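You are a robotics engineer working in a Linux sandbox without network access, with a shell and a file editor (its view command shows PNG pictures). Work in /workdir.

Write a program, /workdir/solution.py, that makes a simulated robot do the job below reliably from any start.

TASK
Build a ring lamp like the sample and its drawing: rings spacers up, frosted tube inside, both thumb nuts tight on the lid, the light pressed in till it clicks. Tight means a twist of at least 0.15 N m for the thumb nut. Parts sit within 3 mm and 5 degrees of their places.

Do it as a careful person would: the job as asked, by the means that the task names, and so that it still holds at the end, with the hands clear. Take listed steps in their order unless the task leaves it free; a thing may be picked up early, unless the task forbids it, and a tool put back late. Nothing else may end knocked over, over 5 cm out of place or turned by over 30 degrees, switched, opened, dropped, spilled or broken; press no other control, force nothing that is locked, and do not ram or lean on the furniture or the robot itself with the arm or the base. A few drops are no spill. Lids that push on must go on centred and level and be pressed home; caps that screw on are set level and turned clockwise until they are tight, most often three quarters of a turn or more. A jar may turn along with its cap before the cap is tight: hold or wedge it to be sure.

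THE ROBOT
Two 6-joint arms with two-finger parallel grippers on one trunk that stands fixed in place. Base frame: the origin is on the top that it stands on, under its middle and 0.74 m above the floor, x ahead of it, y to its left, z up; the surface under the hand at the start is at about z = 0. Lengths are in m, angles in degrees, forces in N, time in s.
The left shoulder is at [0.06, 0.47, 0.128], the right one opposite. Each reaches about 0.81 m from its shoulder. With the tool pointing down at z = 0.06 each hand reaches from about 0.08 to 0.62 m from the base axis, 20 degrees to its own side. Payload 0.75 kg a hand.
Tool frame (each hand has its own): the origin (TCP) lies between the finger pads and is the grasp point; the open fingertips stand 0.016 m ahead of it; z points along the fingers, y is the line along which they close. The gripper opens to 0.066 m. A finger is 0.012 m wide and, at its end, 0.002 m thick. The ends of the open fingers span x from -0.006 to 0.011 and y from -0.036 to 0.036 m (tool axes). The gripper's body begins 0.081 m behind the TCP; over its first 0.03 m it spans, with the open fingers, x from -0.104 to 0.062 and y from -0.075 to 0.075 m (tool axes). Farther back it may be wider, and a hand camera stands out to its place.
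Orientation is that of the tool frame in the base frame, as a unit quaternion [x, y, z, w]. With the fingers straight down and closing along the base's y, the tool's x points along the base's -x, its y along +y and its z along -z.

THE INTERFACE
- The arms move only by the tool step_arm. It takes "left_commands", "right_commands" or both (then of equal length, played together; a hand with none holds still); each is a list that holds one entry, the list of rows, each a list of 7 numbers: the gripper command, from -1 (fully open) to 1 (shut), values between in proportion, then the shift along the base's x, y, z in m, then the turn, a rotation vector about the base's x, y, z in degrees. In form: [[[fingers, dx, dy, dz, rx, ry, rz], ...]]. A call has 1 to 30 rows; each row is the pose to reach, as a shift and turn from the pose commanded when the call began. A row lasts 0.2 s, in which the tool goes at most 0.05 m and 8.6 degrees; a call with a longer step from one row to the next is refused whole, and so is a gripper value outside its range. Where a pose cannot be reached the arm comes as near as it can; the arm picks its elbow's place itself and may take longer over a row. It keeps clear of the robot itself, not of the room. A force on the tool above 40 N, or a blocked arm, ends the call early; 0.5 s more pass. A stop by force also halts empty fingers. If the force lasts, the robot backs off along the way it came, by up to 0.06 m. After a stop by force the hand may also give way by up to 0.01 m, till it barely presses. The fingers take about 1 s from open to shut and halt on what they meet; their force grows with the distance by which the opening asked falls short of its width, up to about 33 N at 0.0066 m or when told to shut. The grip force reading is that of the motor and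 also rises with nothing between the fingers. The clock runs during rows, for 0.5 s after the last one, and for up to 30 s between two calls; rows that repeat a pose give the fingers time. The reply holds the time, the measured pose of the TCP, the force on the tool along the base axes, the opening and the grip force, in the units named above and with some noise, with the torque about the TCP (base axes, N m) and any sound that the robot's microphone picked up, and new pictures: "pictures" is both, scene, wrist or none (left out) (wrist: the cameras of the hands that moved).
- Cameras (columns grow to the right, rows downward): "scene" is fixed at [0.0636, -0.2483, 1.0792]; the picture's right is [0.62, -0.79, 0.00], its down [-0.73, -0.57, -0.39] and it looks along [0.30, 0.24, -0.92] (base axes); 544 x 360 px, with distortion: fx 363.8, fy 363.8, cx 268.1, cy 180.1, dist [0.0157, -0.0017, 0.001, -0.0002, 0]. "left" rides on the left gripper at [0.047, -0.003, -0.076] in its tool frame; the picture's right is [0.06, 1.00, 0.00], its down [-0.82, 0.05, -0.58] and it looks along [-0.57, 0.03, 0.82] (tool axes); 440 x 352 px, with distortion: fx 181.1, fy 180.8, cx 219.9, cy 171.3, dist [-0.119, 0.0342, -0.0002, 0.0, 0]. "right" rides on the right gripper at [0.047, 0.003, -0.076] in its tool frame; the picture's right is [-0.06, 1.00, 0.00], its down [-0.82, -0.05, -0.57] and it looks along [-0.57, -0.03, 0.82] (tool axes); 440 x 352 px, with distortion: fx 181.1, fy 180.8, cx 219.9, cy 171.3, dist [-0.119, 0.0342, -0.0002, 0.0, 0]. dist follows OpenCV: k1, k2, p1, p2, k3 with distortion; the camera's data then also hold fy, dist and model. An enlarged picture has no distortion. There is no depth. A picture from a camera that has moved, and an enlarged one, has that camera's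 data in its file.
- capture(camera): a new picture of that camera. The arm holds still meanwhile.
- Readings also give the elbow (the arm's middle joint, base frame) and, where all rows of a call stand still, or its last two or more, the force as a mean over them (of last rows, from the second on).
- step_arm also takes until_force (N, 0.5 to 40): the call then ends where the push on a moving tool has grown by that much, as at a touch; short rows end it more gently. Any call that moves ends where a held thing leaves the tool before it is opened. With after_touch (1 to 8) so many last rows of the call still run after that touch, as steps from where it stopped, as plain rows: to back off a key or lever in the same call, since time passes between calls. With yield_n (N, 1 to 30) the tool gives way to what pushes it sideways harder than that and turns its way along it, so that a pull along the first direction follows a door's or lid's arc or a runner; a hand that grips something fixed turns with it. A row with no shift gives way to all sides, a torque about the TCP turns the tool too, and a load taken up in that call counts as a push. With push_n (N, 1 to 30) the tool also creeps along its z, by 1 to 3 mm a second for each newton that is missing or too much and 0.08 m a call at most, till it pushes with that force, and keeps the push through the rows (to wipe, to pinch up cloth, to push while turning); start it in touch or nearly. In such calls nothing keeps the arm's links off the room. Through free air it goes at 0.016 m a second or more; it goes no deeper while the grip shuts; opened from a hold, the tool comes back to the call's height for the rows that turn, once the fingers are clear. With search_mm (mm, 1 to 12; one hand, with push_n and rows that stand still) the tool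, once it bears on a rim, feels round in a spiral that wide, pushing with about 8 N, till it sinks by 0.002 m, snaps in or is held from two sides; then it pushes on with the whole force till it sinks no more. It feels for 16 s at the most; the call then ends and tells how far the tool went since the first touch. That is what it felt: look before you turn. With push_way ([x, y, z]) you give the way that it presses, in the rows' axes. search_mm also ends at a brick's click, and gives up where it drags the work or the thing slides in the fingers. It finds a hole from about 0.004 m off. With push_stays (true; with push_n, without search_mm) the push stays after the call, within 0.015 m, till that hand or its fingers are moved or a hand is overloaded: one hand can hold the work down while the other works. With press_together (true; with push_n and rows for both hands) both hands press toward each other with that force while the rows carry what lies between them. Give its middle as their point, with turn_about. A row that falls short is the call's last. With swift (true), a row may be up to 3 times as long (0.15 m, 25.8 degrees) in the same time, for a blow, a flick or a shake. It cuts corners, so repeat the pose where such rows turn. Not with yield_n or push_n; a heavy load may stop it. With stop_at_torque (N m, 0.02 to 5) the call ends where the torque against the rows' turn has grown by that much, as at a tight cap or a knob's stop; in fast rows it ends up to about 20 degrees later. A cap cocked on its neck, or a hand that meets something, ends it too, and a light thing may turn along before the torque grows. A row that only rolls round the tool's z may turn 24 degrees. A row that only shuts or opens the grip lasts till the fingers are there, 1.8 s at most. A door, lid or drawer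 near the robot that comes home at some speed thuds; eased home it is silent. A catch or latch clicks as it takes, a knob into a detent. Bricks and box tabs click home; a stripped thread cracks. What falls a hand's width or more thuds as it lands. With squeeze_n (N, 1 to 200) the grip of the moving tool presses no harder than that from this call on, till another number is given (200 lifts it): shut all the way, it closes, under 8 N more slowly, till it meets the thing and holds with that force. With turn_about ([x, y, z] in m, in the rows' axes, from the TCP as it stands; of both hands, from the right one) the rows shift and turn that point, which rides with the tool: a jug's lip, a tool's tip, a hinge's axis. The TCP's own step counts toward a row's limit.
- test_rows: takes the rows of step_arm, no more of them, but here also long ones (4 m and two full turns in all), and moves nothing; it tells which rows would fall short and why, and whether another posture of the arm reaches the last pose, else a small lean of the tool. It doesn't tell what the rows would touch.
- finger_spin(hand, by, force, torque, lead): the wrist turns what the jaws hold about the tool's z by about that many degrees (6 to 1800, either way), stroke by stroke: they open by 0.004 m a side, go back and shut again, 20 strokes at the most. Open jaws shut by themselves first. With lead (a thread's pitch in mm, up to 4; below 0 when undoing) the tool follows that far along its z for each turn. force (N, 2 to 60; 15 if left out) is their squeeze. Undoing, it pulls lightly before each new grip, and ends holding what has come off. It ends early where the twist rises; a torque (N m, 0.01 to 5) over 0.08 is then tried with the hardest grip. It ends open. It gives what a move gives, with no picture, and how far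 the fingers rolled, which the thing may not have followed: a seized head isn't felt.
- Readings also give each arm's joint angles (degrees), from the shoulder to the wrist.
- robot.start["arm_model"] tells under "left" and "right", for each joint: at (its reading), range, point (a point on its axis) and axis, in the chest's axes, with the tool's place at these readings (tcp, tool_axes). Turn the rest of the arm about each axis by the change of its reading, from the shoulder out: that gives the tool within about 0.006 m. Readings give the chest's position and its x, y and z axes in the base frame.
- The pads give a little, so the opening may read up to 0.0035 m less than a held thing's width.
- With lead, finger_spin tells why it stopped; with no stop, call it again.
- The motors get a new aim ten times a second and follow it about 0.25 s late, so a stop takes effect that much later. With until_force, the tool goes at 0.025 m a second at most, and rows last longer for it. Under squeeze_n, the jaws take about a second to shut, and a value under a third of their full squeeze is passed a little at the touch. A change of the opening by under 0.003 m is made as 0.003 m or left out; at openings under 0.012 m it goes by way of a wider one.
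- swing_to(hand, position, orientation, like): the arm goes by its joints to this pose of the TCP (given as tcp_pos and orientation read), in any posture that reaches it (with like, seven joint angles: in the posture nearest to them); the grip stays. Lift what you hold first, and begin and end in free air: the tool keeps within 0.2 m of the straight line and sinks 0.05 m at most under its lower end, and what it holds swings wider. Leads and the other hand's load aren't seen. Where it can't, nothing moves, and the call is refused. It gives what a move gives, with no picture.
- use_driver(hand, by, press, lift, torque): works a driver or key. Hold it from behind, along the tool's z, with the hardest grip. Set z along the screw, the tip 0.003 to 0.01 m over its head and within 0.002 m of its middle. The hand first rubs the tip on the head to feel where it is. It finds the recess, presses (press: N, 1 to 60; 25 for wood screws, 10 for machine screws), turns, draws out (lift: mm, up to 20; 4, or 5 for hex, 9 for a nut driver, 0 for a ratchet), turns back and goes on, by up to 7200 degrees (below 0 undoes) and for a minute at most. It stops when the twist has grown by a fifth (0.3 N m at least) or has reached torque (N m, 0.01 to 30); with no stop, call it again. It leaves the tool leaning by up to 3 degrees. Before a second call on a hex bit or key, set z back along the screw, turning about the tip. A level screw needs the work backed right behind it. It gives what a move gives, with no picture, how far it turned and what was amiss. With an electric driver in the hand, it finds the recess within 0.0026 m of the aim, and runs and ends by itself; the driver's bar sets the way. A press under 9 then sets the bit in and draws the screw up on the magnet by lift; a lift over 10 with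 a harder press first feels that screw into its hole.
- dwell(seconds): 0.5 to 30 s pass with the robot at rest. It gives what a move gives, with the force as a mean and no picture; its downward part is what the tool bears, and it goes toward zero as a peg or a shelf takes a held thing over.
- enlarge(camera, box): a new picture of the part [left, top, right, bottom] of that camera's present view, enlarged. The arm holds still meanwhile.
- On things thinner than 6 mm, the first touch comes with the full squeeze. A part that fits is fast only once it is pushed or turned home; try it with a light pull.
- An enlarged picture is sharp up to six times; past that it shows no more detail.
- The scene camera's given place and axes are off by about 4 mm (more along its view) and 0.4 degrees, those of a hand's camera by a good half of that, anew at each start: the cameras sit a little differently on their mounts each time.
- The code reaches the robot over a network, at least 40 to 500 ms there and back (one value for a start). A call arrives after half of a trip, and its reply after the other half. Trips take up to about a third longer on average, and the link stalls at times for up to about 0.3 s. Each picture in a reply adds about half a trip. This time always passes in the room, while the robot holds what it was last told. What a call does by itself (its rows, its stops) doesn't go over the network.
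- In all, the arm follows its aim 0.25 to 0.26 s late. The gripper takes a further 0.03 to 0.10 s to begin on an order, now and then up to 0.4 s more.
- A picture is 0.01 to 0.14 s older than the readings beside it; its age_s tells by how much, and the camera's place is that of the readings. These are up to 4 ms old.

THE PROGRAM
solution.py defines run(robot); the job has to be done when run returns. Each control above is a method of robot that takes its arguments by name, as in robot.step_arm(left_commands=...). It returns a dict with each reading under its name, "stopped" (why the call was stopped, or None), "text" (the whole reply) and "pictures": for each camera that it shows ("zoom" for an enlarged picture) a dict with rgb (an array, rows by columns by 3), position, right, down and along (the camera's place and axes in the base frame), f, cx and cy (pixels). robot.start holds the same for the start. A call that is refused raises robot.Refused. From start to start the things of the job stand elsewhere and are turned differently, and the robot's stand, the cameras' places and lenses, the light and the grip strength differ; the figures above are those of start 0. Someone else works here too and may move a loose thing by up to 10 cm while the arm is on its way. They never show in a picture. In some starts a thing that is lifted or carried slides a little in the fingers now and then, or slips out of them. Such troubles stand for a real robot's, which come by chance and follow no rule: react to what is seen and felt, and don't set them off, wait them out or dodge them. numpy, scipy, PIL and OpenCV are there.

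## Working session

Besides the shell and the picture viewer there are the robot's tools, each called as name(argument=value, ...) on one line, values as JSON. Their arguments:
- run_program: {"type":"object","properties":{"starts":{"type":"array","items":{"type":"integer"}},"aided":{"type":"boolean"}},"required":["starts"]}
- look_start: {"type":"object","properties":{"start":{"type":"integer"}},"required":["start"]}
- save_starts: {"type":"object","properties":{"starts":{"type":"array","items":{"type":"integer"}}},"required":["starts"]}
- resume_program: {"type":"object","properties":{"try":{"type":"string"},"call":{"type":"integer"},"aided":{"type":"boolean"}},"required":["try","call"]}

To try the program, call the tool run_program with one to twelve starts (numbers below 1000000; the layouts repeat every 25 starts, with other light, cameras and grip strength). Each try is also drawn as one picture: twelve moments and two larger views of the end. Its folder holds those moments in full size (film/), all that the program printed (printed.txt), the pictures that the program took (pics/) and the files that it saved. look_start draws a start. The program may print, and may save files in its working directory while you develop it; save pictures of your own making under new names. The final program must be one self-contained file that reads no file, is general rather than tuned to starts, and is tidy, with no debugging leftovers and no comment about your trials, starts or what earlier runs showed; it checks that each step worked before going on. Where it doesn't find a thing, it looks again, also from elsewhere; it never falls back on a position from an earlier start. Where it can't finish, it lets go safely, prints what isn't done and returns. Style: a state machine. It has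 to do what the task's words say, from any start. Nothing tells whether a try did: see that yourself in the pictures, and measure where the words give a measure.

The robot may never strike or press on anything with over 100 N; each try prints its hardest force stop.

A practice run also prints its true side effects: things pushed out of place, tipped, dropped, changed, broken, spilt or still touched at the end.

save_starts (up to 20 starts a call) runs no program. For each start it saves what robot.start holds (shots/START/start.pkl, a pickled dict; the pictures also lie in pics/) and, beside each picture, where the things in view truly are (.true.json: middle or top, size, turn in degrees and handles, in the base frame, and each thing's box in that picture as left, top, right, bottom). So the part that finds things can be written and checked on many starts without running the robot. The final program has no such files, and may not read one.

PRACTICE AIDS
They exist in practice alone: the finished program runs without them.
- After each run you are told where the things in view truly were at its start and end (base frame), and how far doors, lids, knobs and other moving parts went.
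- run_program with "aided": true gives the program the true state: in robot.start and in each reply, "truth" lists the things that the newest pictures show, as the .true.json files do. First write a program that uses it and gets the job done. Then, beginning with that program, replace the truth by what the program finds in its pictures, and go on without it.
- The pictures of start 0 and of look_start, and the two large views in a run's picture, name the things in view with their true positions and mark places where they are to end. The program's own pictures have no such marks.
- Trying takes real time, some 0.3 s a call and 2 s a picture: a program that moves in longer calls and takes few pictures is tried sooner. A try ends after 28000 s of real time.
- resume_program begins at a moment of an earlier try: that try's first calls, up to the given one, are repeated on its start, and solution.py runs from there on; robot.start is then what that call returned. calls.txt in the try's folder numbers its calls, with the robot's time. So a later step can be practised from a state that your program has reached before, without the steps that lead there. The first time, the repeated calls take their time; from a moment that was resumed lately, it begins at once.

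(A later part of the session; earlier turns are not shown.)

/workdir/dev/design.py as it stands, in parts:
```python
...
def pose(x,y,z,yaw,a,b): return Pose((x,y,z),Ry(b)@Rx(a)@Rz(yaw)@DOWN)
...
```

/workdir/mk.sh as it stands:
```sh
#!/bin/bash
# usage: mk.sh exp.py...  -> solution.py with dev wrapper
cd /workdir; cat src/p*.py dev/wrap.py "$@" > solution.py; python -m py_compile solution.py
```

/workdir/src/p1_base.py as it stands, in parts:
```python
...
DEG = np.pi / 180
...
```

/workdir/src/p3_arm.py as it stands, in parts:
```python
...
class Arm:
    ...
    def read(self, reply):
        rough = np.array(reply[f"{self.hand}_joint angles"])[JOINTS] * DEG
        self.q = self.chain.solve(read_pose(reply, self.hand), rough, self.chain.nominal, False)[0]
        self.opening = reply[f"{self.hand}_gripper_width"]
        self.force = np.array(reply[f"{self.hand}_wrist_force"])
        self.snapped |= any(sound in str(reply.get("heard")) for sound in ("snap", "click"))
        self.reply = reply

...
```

```bash
cd /workdir; cat src/p3_arm.py src/p4_plan.py
```

```text
# -------------------------------------------------------------------- motion

SAFE_HEIGHT, TURNING_X = 0.2, 0.41


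class Setback(Exception):
    """A step did not go as it should."""


def eased(count):
    """Shares of a way, from rest to rest."""
    return (1 - np.cos(np.pi * np.arange(1, count + 1) / count)) / 2


class Arm:
    """Moves one arm to real poses, allowing for its errors and its sag."""

    SAG = np.array([0, 0.17, 0.17, 0.2, 0.2, 0]) * DEG

    def __init__(self, robot, hand):
        self.robot, self.hand = robot, hand
        self.side = 1 if hand == "left" else -1
        self.chain = Chain(robot.start, hand)
        self.gains = white_balance(robot.start["pictures"][hand]["rgb"])
        self.grip = -1.0
        self.snapped = False
        self.read(robot.start)
        self.goal = self.q
        self.aim = self.aim_for(self.q)

    def read(self, reply):
        rough = np.array(reply[f"{self.hand}_joint angles"])[JOINTS] * DEG
        self.q = self.chain.solve(read_pose(reply, self.hand), rough, self.chain.nominal, False)[0]
        self.opening = reply[f"{self.hand}_gripper_width"]
        self.force = np.array(reply[f"{self.hand}_wrist_force"])
        self.snapped |= any(sound in str(reply.get("heard")) for sound in ("snap", "click"))
        self.reply = reply

    @property
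    def tool(self):
        return self.chain.actual(self.q)

    def station(self, x, y, z, yaw=0, roll=0, pitch=0):
        """A pose of the tool on this arm's own side, with its angles in degrees."""
        turns = turn((0, pitch * DEG, 0)) @ turn((roll * self.side * DEG, 0, 0)) @ turn(yaw * self.side * DEG * UP)
        return Pose((x, y * self.side, z), turns @ DOWN)

    def joints(self, target):
        q = self.chain.joints_for(target)
        if q is None:
            raise Setback(f"a place is out of the {self.hand} arm's reach")
        return q

    def aim_for(self, q):
        """The pose to command so that the arm sags to these joint angles."""
        return self.chain.nominal(q - self.SAG * self.chain.load(q))

    def play(self, aims, **options):
        """Command these poses one after another. Tells whether a twist that was watched for ended them."""
        aims = list(aims)
        while aims:
            rows, origin = [], self.aim
            while aims and len(rows) < 30 and np.linalg.norm(origin.twist_to(self.aim)[3:]) < 150 * DEG:
                step = self.aim.twist_to(aims[0])
                excess = max(np.linalg.norm(step[:3]) / 0.048, np.linalg.norm(step[3:]) / (8.4 * DEG))
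                self.aim = aims.pop(0) if excess <= 1 else self.aim.nudged(step / np.ceil(excess))
                twist = origin.twist_to(self.aim)
                rows.append([float(v) for v in (self.grip, *twist[:3], *twist[3:] / DEG)])
            chosen = {name: value for name, value in options.items() if name != "pictures" or not aims}
            self.read(self.robot.step_arm(**{f"{self.hand}_commands": [rows]}, **chosen))
            if self.reply["stopped"]:
                self.goal, self.aim = self.q, self.aim_for(self.q)
                note("stop", self.reply["stopped"])  # dev
                if "stop_at_torque" in options and "torque" in self.reply["stopped"]:
                    return True
                raise Setback(f"the {self.hand} arm stopped: {self.reply['stopped']}")
        return False

    def way_to(self, target, speed, start):
        """Joint angles, one set for each row, that take the tool straight to a target."""
        first, end = self.chain.actual(start), self.joints(target)
        rows = max(np.linalg.norm(target.p - first.p) / (0.2 * speed), np.abs(end - start).max() / (5 * DEG))
        way = []
        for share in eased(int(rows) + 2) if rows > 0.02 else [1]:
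            q = start + share * (end - start)
            pose = Pose(first.p + share * (target.p - first.p), self.chain.actual(q).R)
            way.append(self.chain.solve(pose, q)[0])
        return way

    def move(self, *targets, speed=0.15, rest=1, **options):
        way = [self.goal]
        for target in targets:
            way += self.way_to(target, speed, way[-1])
        self.goal = way[-1]
        self.play([self.aim_for(q) for q in way[1:] + rest * way[-1:]], **options)

    def travel(self, *targets, **options):
        """Move high over the bench, and turn only well in front of the drawing and the sample."""
        ends = (self.chain.actual(self.goal), targets[0])
        self.move(*[Pose((TURNING_X, *end.p[1:]), end.R) for end in ends if end.p[0] > TURNING_X], *targets, **options)

    def settle(self, target, tolerance, tries=5):
        """Correct the aim until the tool stands at the target."""
        for _ in range(tries):
            miss = self.tool.twist_to(target)
            if max(np.hypot(*miss[:2]), abs(miss[2]), 0.08 * np.hypot(*miss[3:5])) < tolerance:
                break
            self.play([self.aim.nudged(0.8 * miss)] * 2)

    def slide(self, shift, step=0.004, rest=1, **options):
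        """Shift the present aim along a straight line."""
        count = int(np.linalg.norm(shift) / step) + 1
        start, first, aims = self.goal, self.chain.actual(self.goal), []
        for share in np.arange(1, count + 1) / count:
            self.goal = self.chain.solve(first.shifted(share * np.array(shift)), self.goal, bounded=False)[0]
            aims.append(self.aim.nudged(self.aim_for(start).twist_to(self.aim_for(self.goal))))
        self.play(aims + rest * aims[-1:], **options)

    def rise(self, height):
        """Go straight up to this height, where the tool is lower."""
        if self.tool.p[2] < height:
            self.slide((height + 0.005 - min(self.tool.p[2], self.chain.actual(self.goal).p[2])) * UP, step=0.008)

    def roll(self, angle, step=8 * DEG, sink=0.0, **options):
        """Roll the wrist to this angle, counted clockwise, with the rest of the arm at ease where it stands."""
        start, end = self.q, self.chain.solve(self.tool.shifted(-sink * UP), self.q, bounded=False)[0]
        end[5] = angle * np.sign(self.chain.axes[5] @ self.chain.tool.R[:, 2])
        shares = np.linspace(0, 1, int(abs(end[5] - start[5]) / step) + 2)
        self.goal = end
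        return self.play([self.aim_for(start + share * (end - start)) for share in [*shares[1:], 1, 1]], **options)

    def swing(self, goal):
        """Go to joint angles by an absolute command, which also tells what the arm's present aim is."""
        aim = self.aim_for(goal)
        self.read(self.robot.swing_to(
            hand=self.hand, position=aim.p.tolist(), orientation=Rotation.from_matrix(aim.R).as_quat().tolist(),
            like=np.insert(goal / DEG, 2, 0).tolist()))
        self.goal, self.aim = goal, aim

    def ask_opening(self, opening):
        """Set the opening that the fingers take with the next move."""
        self.grip = float(np.clip(1 - 2 * opening / FULL_OPENING, -1, 1))

    def set_fingers(self, opening, rows=6, **options):
        self.ask_opening(opening)
        self.play([self.aim] * rows, **options)

    def view(self):
        """The picture that came with the last reply."""
        view = View(self.reply["pictures"][self.hand], self.tool @ self.chain.lens(), self.gains)
        view.bloom, view.tool, view.q = self.chain.errors[Chain.BLOOM], self.tool, self.q
        view.hide_fingers(view.tool, self.opening)
        return view

    def look_from(self, *poses):
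        self.travel(*poses, rest=3, pictures="wrist")
        return self.view()


# ------------------------------------------------------------ parts and places

@dataclass(eq=False)
class Part:
    """A thing of some kind, and the pose of its top."""
    kind: str
    pose: Pose


def fit_loose(views, kind, pose, radius):
    """The pose of a part that stands on the bench within this distance of a place."""
    if kind == "base":
        pose = seek(views, {"glow": circle(BASE_RADIUS, 72)}, pose, FLAT, radius).pose
        return fit_pose(views, base_outline, pose @ level(0, 0, 0, rod_yaw(views, pose)), FLAT_TURNING)
    spread = np.array([0.02, 0.02, 0.002, 0.01, 0.01, 1e-6]) if len(views) == 1 else FLAT
    if kind not in PLATE_RADIUS:
        return seek(views, OUTLINES[kind], pose, spread, radius)
    pose = seek(views, plate_outline(kind), pose, spread, radius).pose
    return fit_pose(views, OUTLINES[kind], pose @ level(0, 0, 0, hole_yaw(views, pose)), np.r_[spread[:5], 0.1])


def recognise(views, kinds):
    """The parts of these kinds that the pictures show on the bench, best first."""
    found = []
    for score, kind, pose in detect(views, kinds, least=0.42):
        if score < 0.68 and kind not in ("tube", "light"):
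            continue
        if any(apart(part.pose.p, pose.p) < 0.8 * (RADIUS[kind] + RADIUS[part.kind]) for part in found):
            continue
        near = sorted((view for view in views if view.shows(pose.p)), key=lambda view: view.coarseness(pose.p))[:5]
        fit = fit_loose(near, kind, pose, 0.018 if kind == "light" else 0.004) if near else Fit(pose, 0.0, 0)
        if fit.share > 0.35: note("seen", kind, round(score, 2), pp(fit.pose), round(fit.share, 2), fit.count)  # dev
        if fit.share > (0.6 if kind == "light" else 0.55) and fit.count > 30:
            found.append(Part(kind, fit.pose))
    return found


def fit_held(view, kind, pose):
    """The pose of a part in the fingers. The tube's lean is told by its far end, seen through it."""
    turning = 0.1 if kind in PLATE_RADIUS else 1e-6
    top = seek([view], OUTLINES[kind], pose, [0.01, 0.01, 0.005, turning, turning, turning], 0.008)
    if kind != "tube":
        return top
    foot = fit_pose([view], {"dark": TUBE_END}, top.pose @ level(0, 0, -TUBE_LENGTH), FLAT, 0.012)
    axes = turn(cross(top.pose.R[:, 2], unit(top.pose.p - foot.pose.p))) @ top.pose.R
    note("foot", round(foot.share, 2))  # dev
    return Fit(Pose(top.pose.p, axes), top.share, top.count) if foot.share > 0.55 else top


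# The lamp's parts in their order, in the axes of the base's top. The rods lie on its x axis.
LID_TOP = len(RING_ORDER) * RING_PITCH + PLATE_THICKNESS
STEPS = [*(Part(kind, level(0, 0, i * RING_PITCH + PLATE_THICKNESS)) for i, kind in enumerate(RING_ORDER)),
         Part("tube", level(0, 0, TUBE_LENGTH)),
         Part("lid", level(0, 0, LID_TOP)),
         *(Part("nut", level(side * ROD_OFFSET, 0, LID_TOP + NUT_HEIGHT)) for side in (1, -1)),
         Part("light", level(0, 0, LID_TOP + LIGHT_HEAD))]


def face_outline(plate):
    """The face of a plate in the lamp. The lowest ring's near rim does not show against the base."""
    face = plate_outline(plate.kind)["glow"]
    return lambda camera: {"glow": face[:, (((camera - face[0]) * face[1]).sum(1) > 0.015) | (plate is not STEPS[0])]}


def lamp_outline(steps):
    """The lamp with these parts on it: its uppermost plate, and its rods or the nuts on them."""
    plate = ([Part("base", Pose())] + [step for step in steps if step.kind in PLATE_RADIUS])[-1]
    nuts = [moved(NUT_FACE, step.pose.p) for step in steps if step.kind == "nut"]
    height, rods = plate.pose.p[2], (1, -1)[len(nuts):]
    tips = [np.array([rod * ROD_OFFSET, 0, ROD_LENGTH - 0.0007]) for rod in rods]

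    def outline(camera):
        ends = joined(*nuts, *[moved(drum_border(camera - tip, ROD_RADIUS, min(0.022, tip[2] - height), 12, False), tip)
                               for tip in tips])
        if plate.kind == "base":
            return {**base_outline(camera), "colour": ends}
        inner, outer = bore_of(plate.kind), PLATE_RADIUS[plate.kind]
        face = circle(outer, 72) if len(steps) == len(STEPS) else face_outline(plate)(camera - height * UP)["glow"]
        return {"glow": joined(moved(face, height * UP), rod_sides(camera, height, inner, outer, rods)), "colour": ends}

    return outline


def fit_lamp(views, steps, pose):
    """The pose of the lamp, which may have been shoved and turned a little."""
    outline = lamp_outline(steps)
    pose = seek(views, outline, pose, FLAT_TURNING, 0.02).pose
    fits = {angle: fit_pose(views, outline, pose @ level(0, 0, 0, angle * DEG), FLAT_TURNING)
            for angle in range(-24, 25, 3)}
    return fits[max(fits, key=lambda angle: fits[angle].count - abs(angle) / 3)]


def mouth_of(step):
    """The pose in which a part just touches what it goes onto or into."""
    floor = {"tube": LID_TOP - RING_PITCH, "light": LID_TOP}.get(step.kind, ROD_LENGTH)
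    return level(*step.pose.p[:2], floor + HEIGHT[step.kind])


def fit_placed(views, step, lamp):
    """The pose of a part that was left on the lamp, anywhere between its seat and its mouth."""
    outline = face_outline(step) if step.kind in PLATE_RADIUS else OUTLINES[step.kind]
    outline = {"blue": TUBE_END} if step.kind == "tube" else outline
    spread = FREE if step.kind in PLATE_RADIUS else UPRIGHT
    best = Fit(lamp, 0.0, 0)
    for height in np.arange(0, mouth_of(step).p[2] - step.pose.p[2] + 0.004, 0.004):
        best = max(best, fit_pose(views, outline, (lamp @ step.pose).shifted(height * UP), spread), key=lambda f: f.count)
        if best.share > 0.65:
            break
    return best


def drum_points(radius, height, step=0.004):
    """Points on the top and the side of a cylinder whose top lies at the origin."""
    rings = [(r, 0) for r in np.arange(step / 2, radius, step)] + [(radius, z) for z in np.arange(0, height, step)]
    return np.concatenate([circle(r, int(2 * np.pi * r / step) + 3, -z * UP)[0] for r, z in rings])


def points_of(part):
    points = drum_points(RADIUS[part.kind], HEIGHT[part.kind])
    if part.kind == "base":
        rod = drum_points(ROD_RADIUS, ROD_LENGTH)
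        points = np.concatenate([points] + [rod + (side * ROD_OFFSET, 0, ROD_LENGTH) for side in (-1, 1)])
    return part.pose.place(points)


def fixture_points():
    """The front of the drawing, its stand and the sample, and the robot's own posts."""
    y, z = np.mgrid[-0.25:0.42:0.008, 0:0.4:0.008].reshape(2, -1)
    card = y > -0.03
    front = np.c_[np.where(card, 0.543 + 0.45 * np.maximum(z - 0.09, 0), 0.555), y, z]
    feet = (np.abs(y - 0.04) < 0.02) | (np.abs(y - 0.35) < 0.02)
    posts = [drum_points(radius, height, 0.008) + (x, y, height) for x, y, radius, height in (
        (0, 0, 0.06, 0.4), (0.06, 0.47, 0.06, 0.17), (0.06, -0.47, 0.06, 0.17),
        (0.06, 0.47, 0.1, 0.02), (0.06, -0.47, 0.1, 0.02))]
    return np.concatenate([front[np.where(card, feet | (z > 0.075), z < 0.24)], *posts])


FIXTURES = fixture_points()


# ------------------------------------------------------------------- planning

HOVER = 0.04


def block(x, y, z):
    return loft((z[0], x, y), (z[1], x, y))


HAND_BODY = [block((-0.023, 0.023), (-0.078, 0.078), (-0.073, -0.1)),
             block((0.02, 0.065), (-0.012, 0.012), (-0.072, -0.095)),
             block((-0.116, 0), (-0.028, 0.028), (-0.096, -0.142)),
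             block((-0.042, 0.042), (-0.042, 0.042), (-0.1, -0.23))]


class Shape:
    """Convex bodies that move with the tool."""

    def __init__(self, bodies):
        self.faces = [np.unique(ConvexHull(body).equations.round(6), axis=0) for body in bodies]
        corners = np.concatenate(bodies)
        self.low, self.high = corners.min(0) - 0.02, corners.max(0) + 0.02

    @classmethod
    def of_hand(cls, opening):
        return cls(HAND_BODY + [(part + (0, opening / 2, 0)) * (1, side, 1)
                                for part in FINGER_PARTS for side in (-1, 1)])

    @classmethod
    def of_part(cls, kind, held):
        rim = circle(RADIUS[kind], 16)[0]
        return cls([held.place(np.concatenate([rim, rim - HEIGHT[kind] * UP]))])

    def clearance(self, way, points):
        """How near the bodies come to the points on a way of straight lines (0.02 m at most)."""
        least = 0.02
        for start, end in zip(way, way[1:] or way):
            for place in np.linspace(start.p, end.p, int(np.linalg.norm(end.p - start.p) / 0.015) + 2):
                local = (points - place) @ start.R
                local = local[((local > self.low) & (local < self.high)).all(1)]
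                for faces in self.faces if len(local) else []:
                    least = min(least, (local @ faces[:, :3].T + faces[:, 3]).max(1).min())
                if least < 0:
                    return least
        return least


@dataclass
class Grasp:
    """The tool's pose in a part's axes, the width that it grips, and how little it is liked."""
    tool: Pose
    width: float
    cost: float

    @property
    def opening(self):
        return min(self.width + 0.018, FULL_OPENING)


def leaning(lean):
    """The tool's axes, closing along x and leaning about it, and how far its tips then reach below the TCP."""
    return turn((lean, 0, 0)) @ turn(np.pi / 2 * UP) @ DOWN, FINGERTIP * np.cos(lean) + 0.006 * abs(np.sin(lean))


def grasps_for(kind):
    """Plates are taken by their wall, best astride a rod hole; the other parts from outside."""
    grasps = []
    if kind in PLATE_RADIUS:
        inner, outer = bore_of(kind), PLATE_RADIUS[kind]
        for angle, flip, lean in itertools.product(range(-75, 91, 15), (0, np.pi), range(-40, 41, 10)):
            axes, tips = leaning(lean * DEG)
            tool = Pose((0, -(FINGERTIP - 0.004) * axes[1, 2], tips - PLATE_THICKNESS + 0.001), axes)
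            tool = level(0, 0, 0, angle * DEG) @ level((inner + outer) / 2, 0, 0, flip) @ tool
            grasps.append(Grasp(tool, outer - inner, abs(angle) / 60 + (lean / 20) ** 2))
    else:
        depth, liked = {"tube": (0.018, -30), "nut": (0.0135, 0), "light": (0.017, 0)}[kind]
        for lean in range(-45, 46, 5):
            axes, tips = leaning(lean * DEG)
            tool = Pose((0, -(axes @ (PAD_MIDDLE, 0, FINGERTIP - 0.008))[1], tips - depth), axes)
            grasps.append(Grasp(tool, 2 * RADIUS[kind], ((lean - liked) / 15) ** 2))
    return sorted(grasps, key=lambda grasp: grasp.cost)


GRASPS = {step.kind: grasps_for(step.kind) for step in STEPS}


def turns_of(kind, pose):
    """The poses of a part that look alike."""
    return [pose @ level(0, 0, 0, angle * DEG) for angle in range(0, 360, 180 if kind in PLATE_RADIUS else 15)]


def raised(pose, height):
    return Pose((*pose.p[:2], max(height, pose.p[2])), pose.R)


def strain(arm, poses):
    """How awkward the arm stands in these poses; infinite where it can't."""
    worst = 0.0
    for pose in poses:
        q = arm.chain.joints_for(pose)
        if q is None:
            return np.inf
        worst = max(worst, (max(50 * DEG - q[2], 0) / (25 * DEG)) ** 2 + 0.3 * (q[5] / np.pi) ** 2 + (q[3] / 2) ** 2)
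    return worst


def crowding(gap):
    return np.inf if gap < 0.002 else 2 * (max(0.012 - gap, 0) / 0.01) ** 2


@dataclass
class Route:
    """Where a part lies or goes, the tool's way from there up to a safe height, and its cost."""
    pose: Pose
    way: list
    cost: float


NO_ROUTE = Route(Pose(), [], np.inf)


def route_from_bench(arm, kind, poses, grasp, obstacles):
    """The best way to take a part off the bench with this grasp, or to set it down there."""
    hand, load = Shape.of_hand(grasp.opening), Shape.of_part(kind, grasp.tool.inverse())
    obstacles = obstacles[np.linalg.norm(obstacles - poses[0].p, axis=1) < 0.4]
    best = NO_ROUTE
    for pose in poses:
        tool = pose @ grasp.tool
        above = tool.shifted(HOVER * UP)
        if tool.place(np.concatenate(HAND_BODY))[:, 2].min() < 0.012 or strain(arm, [above]) >= best.cost:
            continue
        near = crowding(hand.clearance([tool, above], obstacles))
        for pull in (0, 0.025, 0.05, 0.075, 0.1) if near < best.cost else ():
            back = above.shifted(pull * unit((arm.chain.shoulder - tool.p) * (1, 0.5, 0)))
            way = [back, raised(back, SAFE_HEIGHT + max(tool.p[2] - 0.02, 0))]
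            cost = near + 4 * pull + strain(arm, [tool, *way])
            if (cost < best.cost and load.clearance(way, obstacles) > 0.006
                    and hand.clearance([above, *way], obstacles) > 0.006):
                best = Route(pose, way, cost)
    return best


def route_to_lamp(arm, step, lamp, grasp, obstacles):
    """The best way to bring a part over its place in the lamp, by way of a pose from which that place shows."""
    hand, best = Shape.of_hand(grasp.width + 0.012), NO_ROUTE
    depth = min(mouth_of(step).p[2] - step.pose.p[2] - 0.008, 0.08 if step.kind == "tube" else 0.02)
    for mouth in turns_of(step.kind, lamp @ mouth_of(step)):
        tool = mouth @ grasp.tool
        way = [tool.shifted((ROD_LENGTH + 0.025 + HEIGHT[step.kind] - mouth_of(step).p[2]) * UP)]
        if step.kind == "tube":
            way.append(way[0].shifted(0.11 * unit((arm.chain.shoulder - tool.p) * (1, 1, 0))))
        elif step.kind not in PLATE_RADIUS:
            way.append(way[0].shifted(-1.5 * RADIUS[step.kind] * unit(tool.R[:, 0] * (1, 1, 0))))
        cost = strain(arm, way)
        if cost < best.cost:
            cost += crowding(hand.clearance([tool.shifted(-depth * UP), tool], obstacles))
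        if cost < best.cost:
            best = Route(mouth, way, cost)
    return best


@dataclass(eq=False)
class Plan:
    arm: Arm
    part: Part
    grasp: Grasp
    source: Route
    target: Route
    doubt: float

    @property
    def cost(self):
        return self.grasp.cost + self.source.cost + self.target.cost + self.doubt

    @property
    def to_lamp(self):
        return self.target.pose.p[2] > BASE_TOP + ROD_LENGTH


def upright_over(arm, point, contact, elbow=30 * DEG):
    """The most upright pose, with the elbow bent this much, that brings a point of the tool to a point of the room."""
    bearing = np.arctan2(*(point - arm.chain.shoulder)[1::-1])
    for lean in range(30):
        axes = turn(bearing * UP) @ turn((0, -lean * DEG, 0)) @ DOWN
        q = arm.chain.joints_for(Pose(point - axes @ contact, axes))
        if q is not None and q[2] > elbow:
            break
    return Pose(point - axes @ contact, axes)


def viewpoint(arm, point, azimuth, tip, distance):
    """The tool's pose that shows a point clear of the fingers, seen from this bearing and this far off the vertical."""
    axes = turn(azimuth * UP) @ turn((0, tip - 22 * DEG, 0)) @ turn(np.pi * UP) @ DOWN
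    camera = point + distance * (np.sin(tip) * heading(azimuth) + np.cos(tip) * UP)
    return Pose(camera - axes @ arm.chain.mount.p, axes)
```

```bash
cd /workdir; sed -n 1,420p src/p5_job.py
```

```text
# -------------------------------------------------------------------- the job

# Where the hands look from: x, y to the arm's own side, z, and yaw, roll and pitch in degrees.
STATIONS = [(0.26, 0.33, 0.22, 60, -25, -25), (0.26, 0.15, 0.22, 60, 25, -25), (0.26, 0.02, 0.25, 60, -15, 15),
            (0.32, 0.05, 0.23, 0, 0, 0), (0.20, 0.19, 0.22, 15, -25, 25), (0.28, 0.25, 0.20, -60, 25, -25),
            (0.36, 0.11, 0.25, -120, 25, -25), (0.25, 0.04, 0.25, -150, -25, -25), (0.28, 0.24, 0.20, -165, 25, -25),
            (0.38, 0.33, 0.19, -135, -15, 25), (0.30, 0.45, 0.22, -30, 10, 20), (0.38, 0.42, 0.22, 0, 0, 0),
            (0.24, 0.52, 0.30, 70, 0, 0), (0.38, 0.50, 0.30, 165, 0, 0), (0.39, 0.14, 0.24, 170, 0, -20)]
PARKING = (0.27, 0.40, 0.25)
PATIENCE = 45  # so many states may pass before the next part has to sit in its place
LEAST_SHARE = 0.5
ELBOW_ROOM = 0.19
NUT_GRIP, NUT_OPENING = np.array([0.001, 0, 0.0085]), 0.038
SEATING_TWIST, TIGHT_TWISTS = 0.06, (0.24, 0.24, 0.22, 0.22, 0.2, 0.18)
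ACROSS = np.array([1, 1, 0, 1, 1, 1])  # all of a twist but its height


class Job:
    """The state machine. Each state is a method that returns the next one."""

    def __init__(self, robot):
        self.robot = robot
        self.arms = [Arm(robot, hand) for hand in HANDS]
        self.loose = []            # the parts on the bench
        self.lamp = None           # the pose of the base's top
        self.lamp_seen_by = None   # the arm that measured it last
        self.done = 0              # how many parts sit in their places
        self.plan = None           # how the present part is moved
        self.held = None           # its pose in the tool's axes while it is held
        self.at_lamp = False       # whether it has been taken to the lamp
        self.fastened = False      # whether it has been tightened or pressed home
        self.hanging = None        # where it was seen above its seat
        self.bias = np.zeros(6)    # what is added to the aim in its strokes
        self.failed = []           # the plans for it that came to nothing
        self.tours = 0
        self.patience = PATIENCE

    def run(self):
        state = self.survey
        state = getattr(self, "first", state)  # dev
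        while state and self.patience > 0:
            self.patience -= 1
            state = self.attempt(state)
        if state:
            self.attempt(self.recover)
        if self.done < len(STEPS):
            print("Not done: these parts are not in place:", ", ".join(step.kind for step in STEPS[self.done:]))

    def attempt(self, state):
        enter(self, state)  # dev
        try:
            return state()
        except (Setback, self.robot.Refused) as setback:
            print(f"Setback: {setback}")
            note("SETBACK", setback)  # dev
            self.failed += [self.plan] if self.plan and self.plan not in self.failed else []
            return self.recover

    # What is known of the bench.

    @property
    def step(self):
        return STEPS[self.done]

    @property
    def seat(self):
        return self.lamp @ self.step.pose

    @property
    def built(self):
        return [Part("base", self.lamp)] + [Part(s.kind, self.lamp @ s.pose) for s in STEPS[:self.done]]

    @property
    def lamp_points(self):
        return np.concatenate([points_of(part) for part in self.built])

    def obstacles(self, but):
        return np.concatenate([FIXTURES] + [points_of(part) for part in self.built + self.loose if part is not but])

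    # Looking.

    def tour(self):
        """Look over the bench with one hand after the other, each time from other places."""
        shift, sightings = min(self.tours, 1) * 0.02 * heading(2.4 * self.tours), []
        self.tours += 1
        for arm in self.arms:
            for station in STATIONS:
                pose = arm.station(*station)
                view = arm.look_from(pose.shifted(shift) if strain(arm, [pose.shifted(shift)]) < np.inf else pose)
                sightings.append(Sighting(arm.chain, view.q, view, {}))
            self.park(arm)
        return sightings

    def take_stock(self, views):
        """Note the loose parts that the pictures show, and the base while it is bare."""
        for view in views if self.done else ():
            view.hide(self.lamp_points)
        found = recognise(views, {step.kind for step in STEPS[self.done:]} | (set() if self.done else {"base"}))
        self.loose = [part for part in found if part.kind != "base"]
        if not self.done:
            base = next((part.pose for part in found if part.kind == "base"), None)
            if not base:
                raise Setback("the base is not to be seen")
            self.lamp = base if base.R[1, 0] > 0 else base @ level(0, 0, 0, np.pi)

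    def look_at_lamp(self, steps):
        """Two pictures of the lamp's top from different sides."""
        arm = self.plan.arm
        top = self.lamp.place(max((step.pose.p[2] for step in steps if step.kind != "tube"), default=0) * UP)
        bearing = np.arctan2(*(arm.chain.shoulder - top)[1::-1])
        arm.ask_opening(FULL_OPENING)
        views = []
        for side in (-1, 1):
            poses = [viewpoint(arm, top, bearing + side * arm.side * swing * DEG, tip * DEG, distance)
                     for swing in (40, 25, 10) for tip in (30, 40, 50) for distance in (0.17, 0.2, 0.23, 0.27, 0.3)]
            poses = (pose for pose in poses if pose.p[2] > SAFE_HEIGHT + 0.005 and strain(arm, [pose]) < np.inf)
            views.append(arm.look_from(next(poses, arm.station(*STATIONS[2]))))
        return views

    def locate_lamp(self, views, steps):
        """Measure where the lamp stands with these parts on it. Tells whether it was seen so."""
        fit = fit_lamp(views, steps, self.lamp)
        note("lamp", self.lamp.twist_to(fit.pose) * U, round(fit.share, 2), fit.count, tr(self, "x"), round(fit.pose.yaw / DEG - 180, 1))  # dev
        for i, v in enumerate(views): overlay(f"lamp{self.done}_{i}", v, [(lamp_outline(steps), fit.pose)])  # dev
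        if fit.share > LEAST_SHARE:
            self.lamp, self.lamp_seen_by = fit.pose, self.plan.arm
        return fit.share > LEAST_SHARE

    def measure(self, view):
        """See how the part lies in the fingers, and leave it out of the picture."""
        kind = self.plan.part.kind
        fit = fit_held(view, kind, view.tool @ self.held)
        note("in hand", (view.tool @ self.held).twist_to(fit.pose) * U, round(fit.share, 2), fit.count)  # dev
        overlay(f"held{self.done}", view, [(OUTLINES[kind], fit.pose)] + [(TUBE_END, fit.pose @ level(0, 0, -TUBE_LENGTH))] * (kind == "tube"))  # dev
        if fit.share < 0.4:
            raise Setback(f"the {kind} is not seen in the fingers")
        self.held = view.tool.inverse() @ fit.pose
        view.hide(fit.pose.place(drum_points(RADIUS[kind] + 0.002, HEIGHT[kind])))
        return view

    # Planning.

    def best_plan(self, parts, destination):
        """The cheapest way to take one of these parts to where destination(arm, part, grasp) leads, or None."""
        plans = []
        for part, arm in itertools.product(parts, self.arms):
            obstacles = self.obstacles(but=part)
            for grasp in GRASPS[part.kind]:
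                if any(plan.cost < grasp.cost for plan in plans):
                    break
                source = route_from_bench(arm, part.kind, turns_of(part.kind, part.pose), grasp, obstacles)
                target = destination(arm, part, grasp) if source.way else source
                doubt = sum(0.3 + (plan.grasp is grasp) for plan in self.failed if plan.arm is arm)
                plans += [Plan(arm, part, grasp, source, target, doubt)] if target.way else []
        return min(plans, key=lambda plan: plan.cost, default=None)

    def to_lamp(self, arm, part, grasp):
        return route_to_lamp(arm, self.step, self.lamp, grasp, self.lamp_points)

    def to_free_spot(self, arm, part, grasp):
        """The route to the roomiest place in easy reach of this arm, clear of the lamp and of far parts' ways out."""
        obstacles = self.obstacles(but=part)
        lanes = [points_of(other) - (0.1, 0, 0) for other in self.loose if other.pose.p[0] > 0.48]
        spots = np.array([spot for spot in itertools.product(np.arange(0.16, 0.45, 0.02), np.arange(-0.4, 0.41, 0.02))
                          if 0.25 < apart(spot, arm.chain.shoulder) < 0.45
                          and apart(spot, self.lamp.p) > ELBOW_ROOM + 0.02])
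        room = cKDTree(np.concatenate([obstacles, *lanes])[:, :2]).query(spots)[0] - RADIUS[part.kind]
        poses = turns_of(part.kind, level(*spots[np.argmax(room)], HEIGHT[part.kind]))
        return route_from_bench(arm, part.kind, poses, grasp, obstacles) if room.max() > 0.025 else NO_ROUTE

    # Handling.

    def park(self, arm):
        arm.ask_opening(FULL_OPENING)
        if apart(arm.tool.p, arm.station(*PARKING).p) > 0.02:
            arm.travel(arm.station(*PARKING), speed=0.2)
            arm.swing(arm.joints(arm.station(*PARKING)))

    def make_way(self):
        for arm in self.arms:
            if arm is not self.plan.arm:
                self.park(arm)

    def set_down(self, route):
        """Stand the held part on the bench and draw the hand away."""
        arm, target = self.plan.arm, route.pose @ self.held.inverse()
        arm.travel(*route.way[::-1], target.shifted(HOVER * UP), target.shifted(0.015 * UP))
        arm.settle(target.shifted(0.015 * UP), 0.003, 2)
        arm.slide((target.p[2] - 0.002 - arm.tool.p[2]) * UP)
        arm.set_fingers(self.plan.grasp.opening)
        self.held, self.at_lamp = None, False
        arm.slide(HOVER * UP)
        arm.move(*route.way)

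    def mouth(self):
        """Where the present part meets the lamp, turned as planned."""
        return min(turns_of(self.step.kind, self.lamp @ mouth_of(self.step)),
                   key=lambda pose: np.linalg.norm(pose.twist_to(self.plan.target.pose)))

    def stroke(self, mouth, end, lift=0.0, **options):
        """Lower the held part to this height over its mouth, after lifting it if asked. Returns how it then lies."""
        arm = self.plan.arm
        target = mouth @ self.held.inverse()
        start = arm.chain.actual(arm.goal).p[2] - target.p[2] + lift
        aims = [arm.aim.shifted(lift * UP)] * 2 if lift else []
        for height in np.linspace(start, end, int(abs(start - end) / 0.003) + 2)[0 if lift else 1:]:
            arm.goal = arm.chain.solve(target.shifted(height * UP), arm.goal, bounded=False)[0]
            aims.append(arm.aim_for(arm.goal).nudged(self.bias))
        arm.play(aims + aims[-1:], **options)
        miss = mouth.twist_to(arm.tool @ self.held)
        note("stroke", round(end * 1e3, 1), round(lift * 1e3), miss * U, self.bias * U, arm.force)  # dev
        return miss

    def take_aim(self, mouth):
        """Learn in free air by how much the arm misses when it comes down."""
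        self.bias = np.zeros(6)
        for gain, lift in ((0.9, 0), (0.6, 0.014)):
            self.bias -= gain * (self.stroke(mouth, 0.009, lift) - (0, 0, 0.009, 0, 0, 0))

    def enter(self, mouth, depth):
        """Feel the held part into its mouth by light strokes, till it sinks by half this depth."""
        arm = self.plan.arm
        self.take_aim(mouth)
        for tried in range(26):
            if tried % 3 == 2:
                arm.slide(0.02 * UP, rest=2, pictures="wrist")
                self.measure(arm.view())
            aim = mouth.nudged(search_offset(tried))
            miss = self.stroke(aim, -depth, 0.02 * (tried > 0 and tried % 3 != 2))
            if miss[2] > -depth / 2 and abs(miss[2]) > 0.001:
                self.bias[2] = max(self.bias[2] - max(miss[2], 0.003), -0.01)
                miss = self.stroke(aim, -depth)
            if miss[2] < -depth / 2:
                return miss
            self.bias -= 0.6 * miss * ACROSS
        raise Setback(f"the {self.step.kind} does not go in")

    def floor(self, mouth, held):
        """How far below its mouth the hand can follow a part that it holds so."""
        hand, lamp = Shape.of_hand(self.plan.grasp.width + 0.012), self.lamp_points
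        floor = self.step.pose.p[2] - mouth_of(self.step).p[2]
        while floor < 0 and hand.clearance([mouth.shifted(floor * UP) @ held.inverse()], lamp) < 0.003:
            floor += 0.001
        return floor

    def take_hold(self, target, pose):
        """Come down from just above the target and shut the fingers on the part that lies in this pose."""
        arm, kind, grasp = self.plan.arm, self.plan.part.kind, self.plan.grasp
        arm.settle(target.shifted(0.02 * UP), 0.002, 3)
        arm.slide((target.p[2] + 0.003 - arm.tool.p[2]) * UP)
        arm.settle(target, 0.0015, 3)
        arm.set_fingers(0, squeeze_n=25 if kind == "tube" else 200)
        note("opening", arm.opening, round(grasp.width, 4), target.twist_to(arm.tool) * U)  # dev
        if abs(arm.opening - grasp.width) > 0.005:
            arm.set_fingers(grasp.opening)
            arm.rise(target.p[2] + HOVER)
            return False
        self.held = arm.tool.inverse() @ pose
        self.held.p[1] = grasp.tool.inverse().p[1]
        return True

    def let_go(self):
        arm = self.plan.arm
        arm.set_fingers(self.plan.grasp.width + 0.012)
        self.held = None
        arm.rise(SAFE_HEIGHT)

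    def twist(self, nut, span, step, torque):
        """One stroke on a nut, whose pose is kept up to date. Returns the angle at which it met this torque."""
        arm = self.plan.arm
        arm.roll(-span / 2, pictures="wrist")
        fit = seek([arm.view()], OUTLINES["nut"], nut.pose, [0.01, 0.01, 0.0015, 1e-6, 1e-6, 1e-6], 0.012)
        note("nut", self.seat.twist_to(fit.pose)[:3] * 1e3, round(fit.share, 2), tr(self))  # dev
        overlay(f"nut{self.done}", arm.view(), [(OUTLINES["nut"], fit.pose)])  # dev
        if fit.share < LEAST_SHARE:
            raise Setback("the nut is not seen on its rod")
        point = np.r_[fit.pose.p[:2], self.seat.p[2] - 0.005]
        axes = turn(cross(arm.tool.R[:, 2], upright_over(arm, point, NUT_GRIP).R[:, 2])) @ arm.tool.R
        arm.settle(Pose(point - axes @ NUT_GRIP, axes), 0.001, 4)
        arm.ask_opening(0)
        arm.play([arm.aim_for(arm.q)] * 5, squeeze_n=200)
        start, gripped = arm.q[5], abs(arm.opening - 2 * NUT_RADIUS) < 0.004
        met = gripped and arm.roll(span / 2, step, 0.001, stop_at_torque=torque)
        note("   twist", torque, met, round(abs(arm.q[5] - start) / DEG), arm.opening, (arm.tool.place(NUT_GRIP) - point) * 1e3, round(arm.tool.tilt / DEG, 1), arm.reply[arm.hand + "_moment"][2])  # dev
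        angle = abs(arm.q[5] - start) if met else np.inf
        arm.set_fingers(NUT_OPENING, 4)
        nut.pose = level(*arm.tool.place(NUT_GRIP)[:2], fit.pose.p[2])
        return angle

    # The states.

    def survey(self):
        """Learn the arms' errors and find the parts."""
        for arm in self.arms:
            arm.chain.errors = np.zeros(len(Chain.SPREAD))
            arm.swing(arm.joints(arm.station(*PARKING)))
        sightings = self.tour()
        share = calibrate([arm.chain for arm in self.arms], sightings)
        note("calibration", share, *[arm.chain.errors[:6] / DEG for arm in self.arms])  # dev
        if share < 0.7:
            raise Setback("the arms' errors could not be learnt")
        self.take_stock([s.view for s in sightings])
        return self.choose

    def search(self):
        """Find the loose parts anew."""
        self.take_stock([s.view for s in self.tour()])
        return self.choose

    def choose(self):
        """Choose the next part, the arm and the grasp.

        A light that the growing lamp would wall in, a part that lies badly or one that is in the way
        is first moved to a free spot.
        """
        if self.done == len(STEPS):
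            return self.finish
        parts = [part for part in self.loose if part.kind == self.step.kind]
        if not parts:
            self.patience -= PATIENCE // 4
            raise Setback(f"no {self.step.kind} is to be seen")
        walled_in = [part for part in self.loose if part.kind == "light" and self.done < 4
                     and apart(part.pose.p, self.lamp.p) < ELBOW_ROOM]
        neighbours = [other for other in self.loose if apart(other.pose.p, parts[0].pose.p) < 0.2]
        plan = (self.best_plan(walled_in, self.to_free_spot) or self.best_plan(parts, self.to_lamp)
                or self.best_plan(parts, self.to_free_spot) or self.best_plan(neighbours, self.to_free_spot))
        if not plan:
            raise Setback(f"the {self.step.kind} lies where no hand can take it")
        self.plan, self.fastened = plan, False
        note("plan", plan.arm.hand, plan.part.kind, pp(plan.grasp.tool), plan.target.pose.p, np.array([plan.grasp.cost, plan.source.cost, plan.target.cost]))  # dev
        self.make_way()
        return self.inspect if plan.to_lamp and self.lamp_seen_by is not plan.arm else self.pick

    def inspect(self):
        """Measure where the lamp stands, with the arm that is to bring the next part."""
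        steps = STEPS[:self.done]
        if not self.locate_lamp(self.look_at_lamp(steps), steps):
            raise Setback("the lamp is not where it was")
        return self.pick

    def pick(self):
        """Look at the part twice on the way down, take it and lift it."""
        arm, part, grasp, source = self.plan.arm, self.plan.part, self.plan.grasp, self.plan.source
        arm.ask_opening(grasp.opening)
        pose = source.pose
        arm.travel(*source.way[::-1], (pose @ grasp.tool).shifted(HOVER * UP), rest=3, pictures="wrist")
        for closer in (True, False):
            fit = fit_loose([arm.view()], part.kind, pose, 0.008)
            note("before", pose.twist_to(fit.pose) * U, round(fit.share, 2), fit.count)  # dev
            overlay(f"look{self.done}", arm.view(), [(OUTLINES[part.kind], fit.pose)])  # dev
            if fit.share < LEAST_SHARE:
                arm.move(*source.way)
                raise Setback(f"the {part.kind} is not where it was")
            if np.linalg.norm(pose.twist_to(fit.pose)[3:]) > 6 * DEG:
                arm.move(*source.way)
                part.pose = level(*fit.pose.p[:2], part.pose.p[2], fit.pose.yaw)
                return self.choose
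            pose = fit.pose
            if closer:
                arm.move((pose @ grasp.tool).shifted(0.02 * UP), rest=3, pictures="wrist")
        if not self.take_hold(pose @ grasp.tool, pose):
            arm.move(*source.way)
            raise Setback(f"the fingers did not close on the {part.kind}")
        self.loose.remove(part)
        arm.slide(0.02 * UP)
        arm.move(*source.way)
        return self.bring if self.plan.to_lamp else self.shift

    def shift(self):
        """Set the part down on its free spot."""
        arm, route = self.plan.arm, self.plan.target
        self.measure(arm.look_from(route.way[-1]))
        self.set_down(route)
        self.loose.append(Part(self.plan.part.kind, route.pose))
        return self.choose

    def bring(self):
        """Carry the part over its place and measure it in the hand, with the lamp where that shows beside it."""
        arm, kind, way = self.plan.arm, self.step.kind, self.plan.target.way
        self.at_lamp, arm.snapped = True, False
        view = self.measure(arm.look_from(way[-1]))
        if kind in PLATE_RADIUS:
            return self.thread
        fit = fit_pose([view], lamp_outline(STEPS[:self.done]), self.lamp, FLAT)
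        note("lamp", self.lamp.twist_to(fit.pose) * U, round(fit.share, 2), fit.count)  # dev
        overlay(f"beside{self.done}", view, [(lamp_outline(STEPS[:self.done]), fit.pose)])  # dev
        if fit.share > LEAST_SHARE and fit.count > 30:
            self.lamp = fit.pose
        arm.move(way[0])
        return self.sink if kind == "tube" else self.set_on

    def thread(self):
        """Thread a ring or the lid onto the rods, and lower it as far as the hand can follow."""
        arm, mouth = self.plan.arm, self.mouth()
        self.enter(mouth, 0.007)
        self.stroke(mouth, self.floor(mouth, self.held), pictures="wrist")
        self.measure(arm.view())
        miss = mouth.twist_to(arm.tool @ self.held)
        if np.hypot(*miss[:2]) > 0.004 or np.hypot(*miss[3:5]) > 5 * DEG:
            raise Setback(f"the {self.step.kind} is not on both rods")
        self.let_go()
        return self.check

    def sink(self):
        """Lower the tube through the rings. Where its foot lands on one, lift it and try a little aside."""
        aim = mouth = self.mouth()
        floor, stalls = self.floor(mouth, self.held), 0
        miss, height = self.enter(mouth, 0.008), -0.008
        while miss[2] > floor + 0.001 and stalls < 24:
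            self.bias -= 0.6 * miss * ACROSS
            before, height = miss[2], height - 0.006
            miss = self.stroke(aim, height)
            if before - miss[2] < 0.0015:
                stalls, height = stalls + 1, height + 0.009
                aim = mouth.shifted(0.0008 * heading(2.4 * stalls))
                miss = self.stroke(aim, height, 0.02)
        if miss[2] > -0.05:
            raise Setback("the tube catches on a ring")
        self.let_go()
        return self.check
```

```bash
cd /workdir; sed -n '421,$p' src/p5_job.py; cat dev/wrap.py dev/x2.py dev/r.py
```

```text
    def reseat(self):
        """Take hold of a plate or the tube that hangs above its seat, and lower it anew."""
        arm, grasp, mouth = self.plan.arm, self.plan.grasp, self.mouth()
        pose = Pose(self.hanging, mouth.R)
        target = raised(pose, mouth.p[2] + self.floor(mouth, grasp.tool.inverse())) @ grasp.tool
        arm.ask_opening(grasp.width + 0.012)
        arm.travel(raised(target.shifted(HOVER * UP), SAFE_HEIGHT), target.shifted(0.02 * UP))
        if self.take_hold(target, pose):
            aim = mouth.shifted(0.001 * heading(2.4 * self.patience))
            self.stroke(aim, self.floor(mouth, self.held), 0.02 * (self.step.kind == "tube"))
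        self.let_go()
        return self.check

    def set_on(self):
        """Set a nut on the tip of its rod, or the light into the lid."""
        self.enter(self.mouth(), 0.005)
        self.let_go()
        return self.screw if self.step.kind == "nut" else self.press

    def screw(self):
        """Run the nut down its rod in long strokes, and tighten it till a short one meets the torque at once."""
        arm = self.plan.arm = min(self.arms, key=lambda arm: round(apart(arm.chain.shoulder, self.seat.p), 2)
                                  - 0.001 * (arm is self.plan.arm))
        nut = Part("nut", self.seat.shifted(0.004 * UP))
        high, low = (upright_over(arm, self.seat.p + height * UP, NUT_GRIP) for height in (0.045, 0.02))
        note("lean", low.tilt / DEG, arm.hand)  # dev
        self.make_way()
        arm.ask_opening(NUT_OPENING)
        arm.travel(high, low)
        arm.settle(low, 0.002, 3)
        arm.slide((self.seat.p[2] - 0.002 - arm.tool.place(NUT_GRIP)[2]) * UP)
        self.fastened = any(
            self.twist(nut, 280 * DEG, 8 * DEG, SEATING_TWIST) < np.inf and nut.pose.p[2] < self.seat.p[2] + 0.0015
            and any(self.twist(nut, 40 * DEG, 3 * DEG, torque) < 12 * DEG for torque in TIGHT_TWISTS)
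            for _ in range(14))
        arm.move(*[upright_over(arm, np.r_[nut.pose.p[:2], self.seat.p[2] + height], NUT_GRIP) for height in (0.02, 0.045)])
        arm.swing(arm.goal)
        return self.check

    def press(self):
        """Press the light home with two fingertips beside its spot."""
        arm, tips = self.plan.arm, np.array([PAD_MIDDLE, 0, FINGERTIP])
        pose = upright_over(arm, self.seat.p + 0.02 * UP, tips, 45 * DEG)
        arm.ask_opening(0.02)
        arm.move(pose.shifted(0.02 * UP))
        arm.settle(pose, 0.001)
        for force in (12, 20, 29):
            arm.play([arm.aim] * 15, push_n=force, push_way=[0, 0, -1])
            note("pressed", force, (arm.tool.place(tips) - self.seat.p) * 1e3, arm.force, arm.snapped)  # dev
            if arm.snapped:
                break
        self.fastened = arm.snapped or self.patience < PATIENCE / 2
        arm.goal, arm.aim = arm.q, arm.aim_for(arm.q)
        arm.rise(SAFE_HEIGHT + 0.02)
        arm.swing(arm.goal)
        return self.check

    def check(self):
        """See whether the part sits in its place, and fasten it again where it does not."""
        kind, steps = self.step.kind, STEPS[:self.done + 1]
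        views = self.look_at_lamp(steps)
        self.locate_lamp(views, steps) or self.locate_lamp(views, steps[:-1])
        fit = fit_placed(views, self.step, self.lamp)
        miss = self.seat.twist_to(fit.pose)
        note("placed", miss * U, round(fit.share, 2), fit.count)  # dev
        overlay(f"placed{self.done}", views[0], [(OUTLINES[kind], fit.pose)])  # dev
        there = fit.share > LEAST_SHARE and np.hypot(*miss[:2]) < 0.006
        seated = there and np.hypot(*miss[:2]) < 0.003 and -0.005 < miss[2] < 0.0025 and fit.pose.tilt < 4 * DEG
        if there and kind in ("nut", "light") and not (seated and self.fastened):
            return self.screw if kind == "nut" else self.press
        if there and not seated and miss[2] > 0:
            self.hanging = fit.pose.p
            return self.reseat
        self.at_lamp = False
        if not seated:
            raise Setback(f"the {kind} is not in its place")
        self.done, self.patience, self.failed = self.done + 1, PATIENCE, []
        return self.choose

    def recover(self):
        """Draw the hands back, and return what they hold to the bench."""
        self.lamp_seen_by = None
        for arm in self.arms:
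            if self.held and arm is self.plan.arm and arm.opening > 0.008:
                arm.rise(self.plan.target.way[-1].p[2])
                arm.swing(arm.goal)
                self.set_down(self.plan.source)
            else:
                arm.set_fingers(arm.opening + 0.012, 4)
                arm.rise(SAFE_HEIGHT)
                arm.swing(arm.goal)
            self.park(arm)
        self.held = None
        return self.check if self.at_lamp else self.search if self.lamp else self.survey

    def finish(self):
        for arm in self.arms:
            self.park(arm)


def search_offset(count):
    """A small shift and turn, wider the more tries have failed."""
    size = np.sqrt(max(count - 1, 0) / 10)
    return size * np.r_[0.0012 * heading(2.4 * count), 0, 0, 0.6 * DEG * np.sin(1.7 * count)]


# ------------------------------------------------------------------ dev wrapper
import pickle, os, time as _time
np.set_printoptions(linewidth=200, suppress=True, precision=2)
class Logged:
    def __init__(s, robot, start=None):
        s._r=robot; s.start=start or robot.start; s.Refused=robot.Refused; s.log=[('start',{},s.start)]; s.n=0; s.last=robot.start
    def __getattr__(s,name):
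        if name.startswith('_'): raise AttributeError(name)
        f=getattr(s._r,name)
        def g(**kw):
            s.n+=1; r=f(**kw); s.log.append((name,kw,r))
            if 'time' in r: s.last=r
            return r
        return g
    def save(s): pickle.dump(s.log,open('log.pkl','wb'))
def Rx(d): return turn([d*DEG,0,0])
def Ry(d): return turn([0,d*DEG,0])
def Rz(d): return turn([0,0,d*DEG])
def _mod():
    import sys,types; m=types.ModuleType('<run_path>'); m.__dict__.update(globals()); sys.modules['<run_path>']=m
U=np.repeat([1e3,1/DEG],3)
def note(*a): print('   ',*a,file=open('notes.txt','a'))
def pp(p): return f'{p.p*1e3} {turn_vector(p.R)/DEG}'
def overlay(name,view,items,k=2):
    im=cv2.resize(np.clip(view.rgb,0,255).astype(np.uint8)[...,::-1],None,fx=k,fy=k,interpolation=cv2.INTER_CUBIC).copy()
    im[cv2.resize(view.clear,None,fx=k,fy=k)<0.5,0]=110
    for o,p in items:
        o=o(p.inverse().place(view.pose.p)) if callable(o) else o
        o=joined(*o.values()) if isinstance(o,dict) else o
        for u in view.project(p.place(o[0])): cv2.circle(im,tuple(np.clip((u+0.5)*k*16-8,-1e6,1e6).astype(int).tolist()),12,(0,0,255),-1,cv2.LINE_AA,4)
    cv2.imwrite(f'o{CUR[0].n:04d}_{name}.jpg',im,[cv2.IMWRITE_JPEG_QUALITY,85])
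CUR=[None]
def enter(job,state):
    r=job.robot; print(f'[{r.n}] t={r.last["time"]:.0f} step {job.done} {state.__name__}',file=open('notes.txt','a'))
    if state.__name__ in('choose','bring','finish','screw','press','check','recover'):
        _mod(); rep=[a.reply for a in job.arms]
        job.robot=None; job.__dict__.pop('first',0)
        for a in job.arms: a.robot=None; a.reply=None
        pickle.dump((job,state.__name__,r.n),open(f'ck_{r.n:04d}.pkl','wb'))
        job.robot=r
        for a,x in zip(job.arms,rep): a.robot=r; a.reply=x
def tr(job,name='thumb nut'):
    r=job.robot.last
    return [(t['centre'],t['yaw'],t['tilt']) for t in r.get('truth',[]) if t['name'] in (name,'lamp base') and t['centre'][2]>0.05]
RESUME=None
def run(robot):
    import traceback
    r=Logged(robot); CUR[0]=r
    try:
        if RESUME:
            _mod(); job,name,r.n=pickle.load(open(f'/workdir/runs/{RESUME[0]}/ck_{RESUME[1]:04d}.pkl','rb')); job.robot=r
            for a in job.arms: a.robot=r; a.__dict__.setdefault('snapped',False); a.read(robot.start)
            for k,v in dict(lamp_seen_by=None,at_lamp=False,fastened=False,tours=1,failed=[]).items(): job.__dict__.setdefault(k,v)
            job.patience=PATIENCE; job.first=getattr(job,RESUME[2] if len(RESUME)>2 else name); job.run()
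        else: Job(r).run()
    except Exception: print(traceback.format_exc()[-1500:])
    finally: r.save(); print('cpu',round(_time.process_time()))
RESUME=('034_start5',483,'choose')
```

```bash
cd /workdir; python - <<'E'
import re
p='src/p5_job.py'; s=open(p).read()
s=s.replace("""        seated = there and np.hypot(*miss[:2]) < 0.003 and -0.005 < miss[2] < 0.0025 and fit.pose.tilt < 4 * DEG
""","""        seated = (there and np.hypot(*miss[:2]) < 0.003 and fit.pose.tilt < 4 * DEG
                  and -0.005 < miss[2] < (0.005 if kind == "tube" else 0.0025))
""")
open(p,'w').write(s)
E
./mk.sh dev/x2.py && echo ok; free -m; df -h /workdir | tail -1; du -sh runs
```

```text
ok
               total        used        free      shared  buff/cache   available
Mem:            3984         321        3599          13         294        3663
Swap:              0           0           0
/dev/vda        252G  5.7G   76G   7% /
4.3G	runs
```

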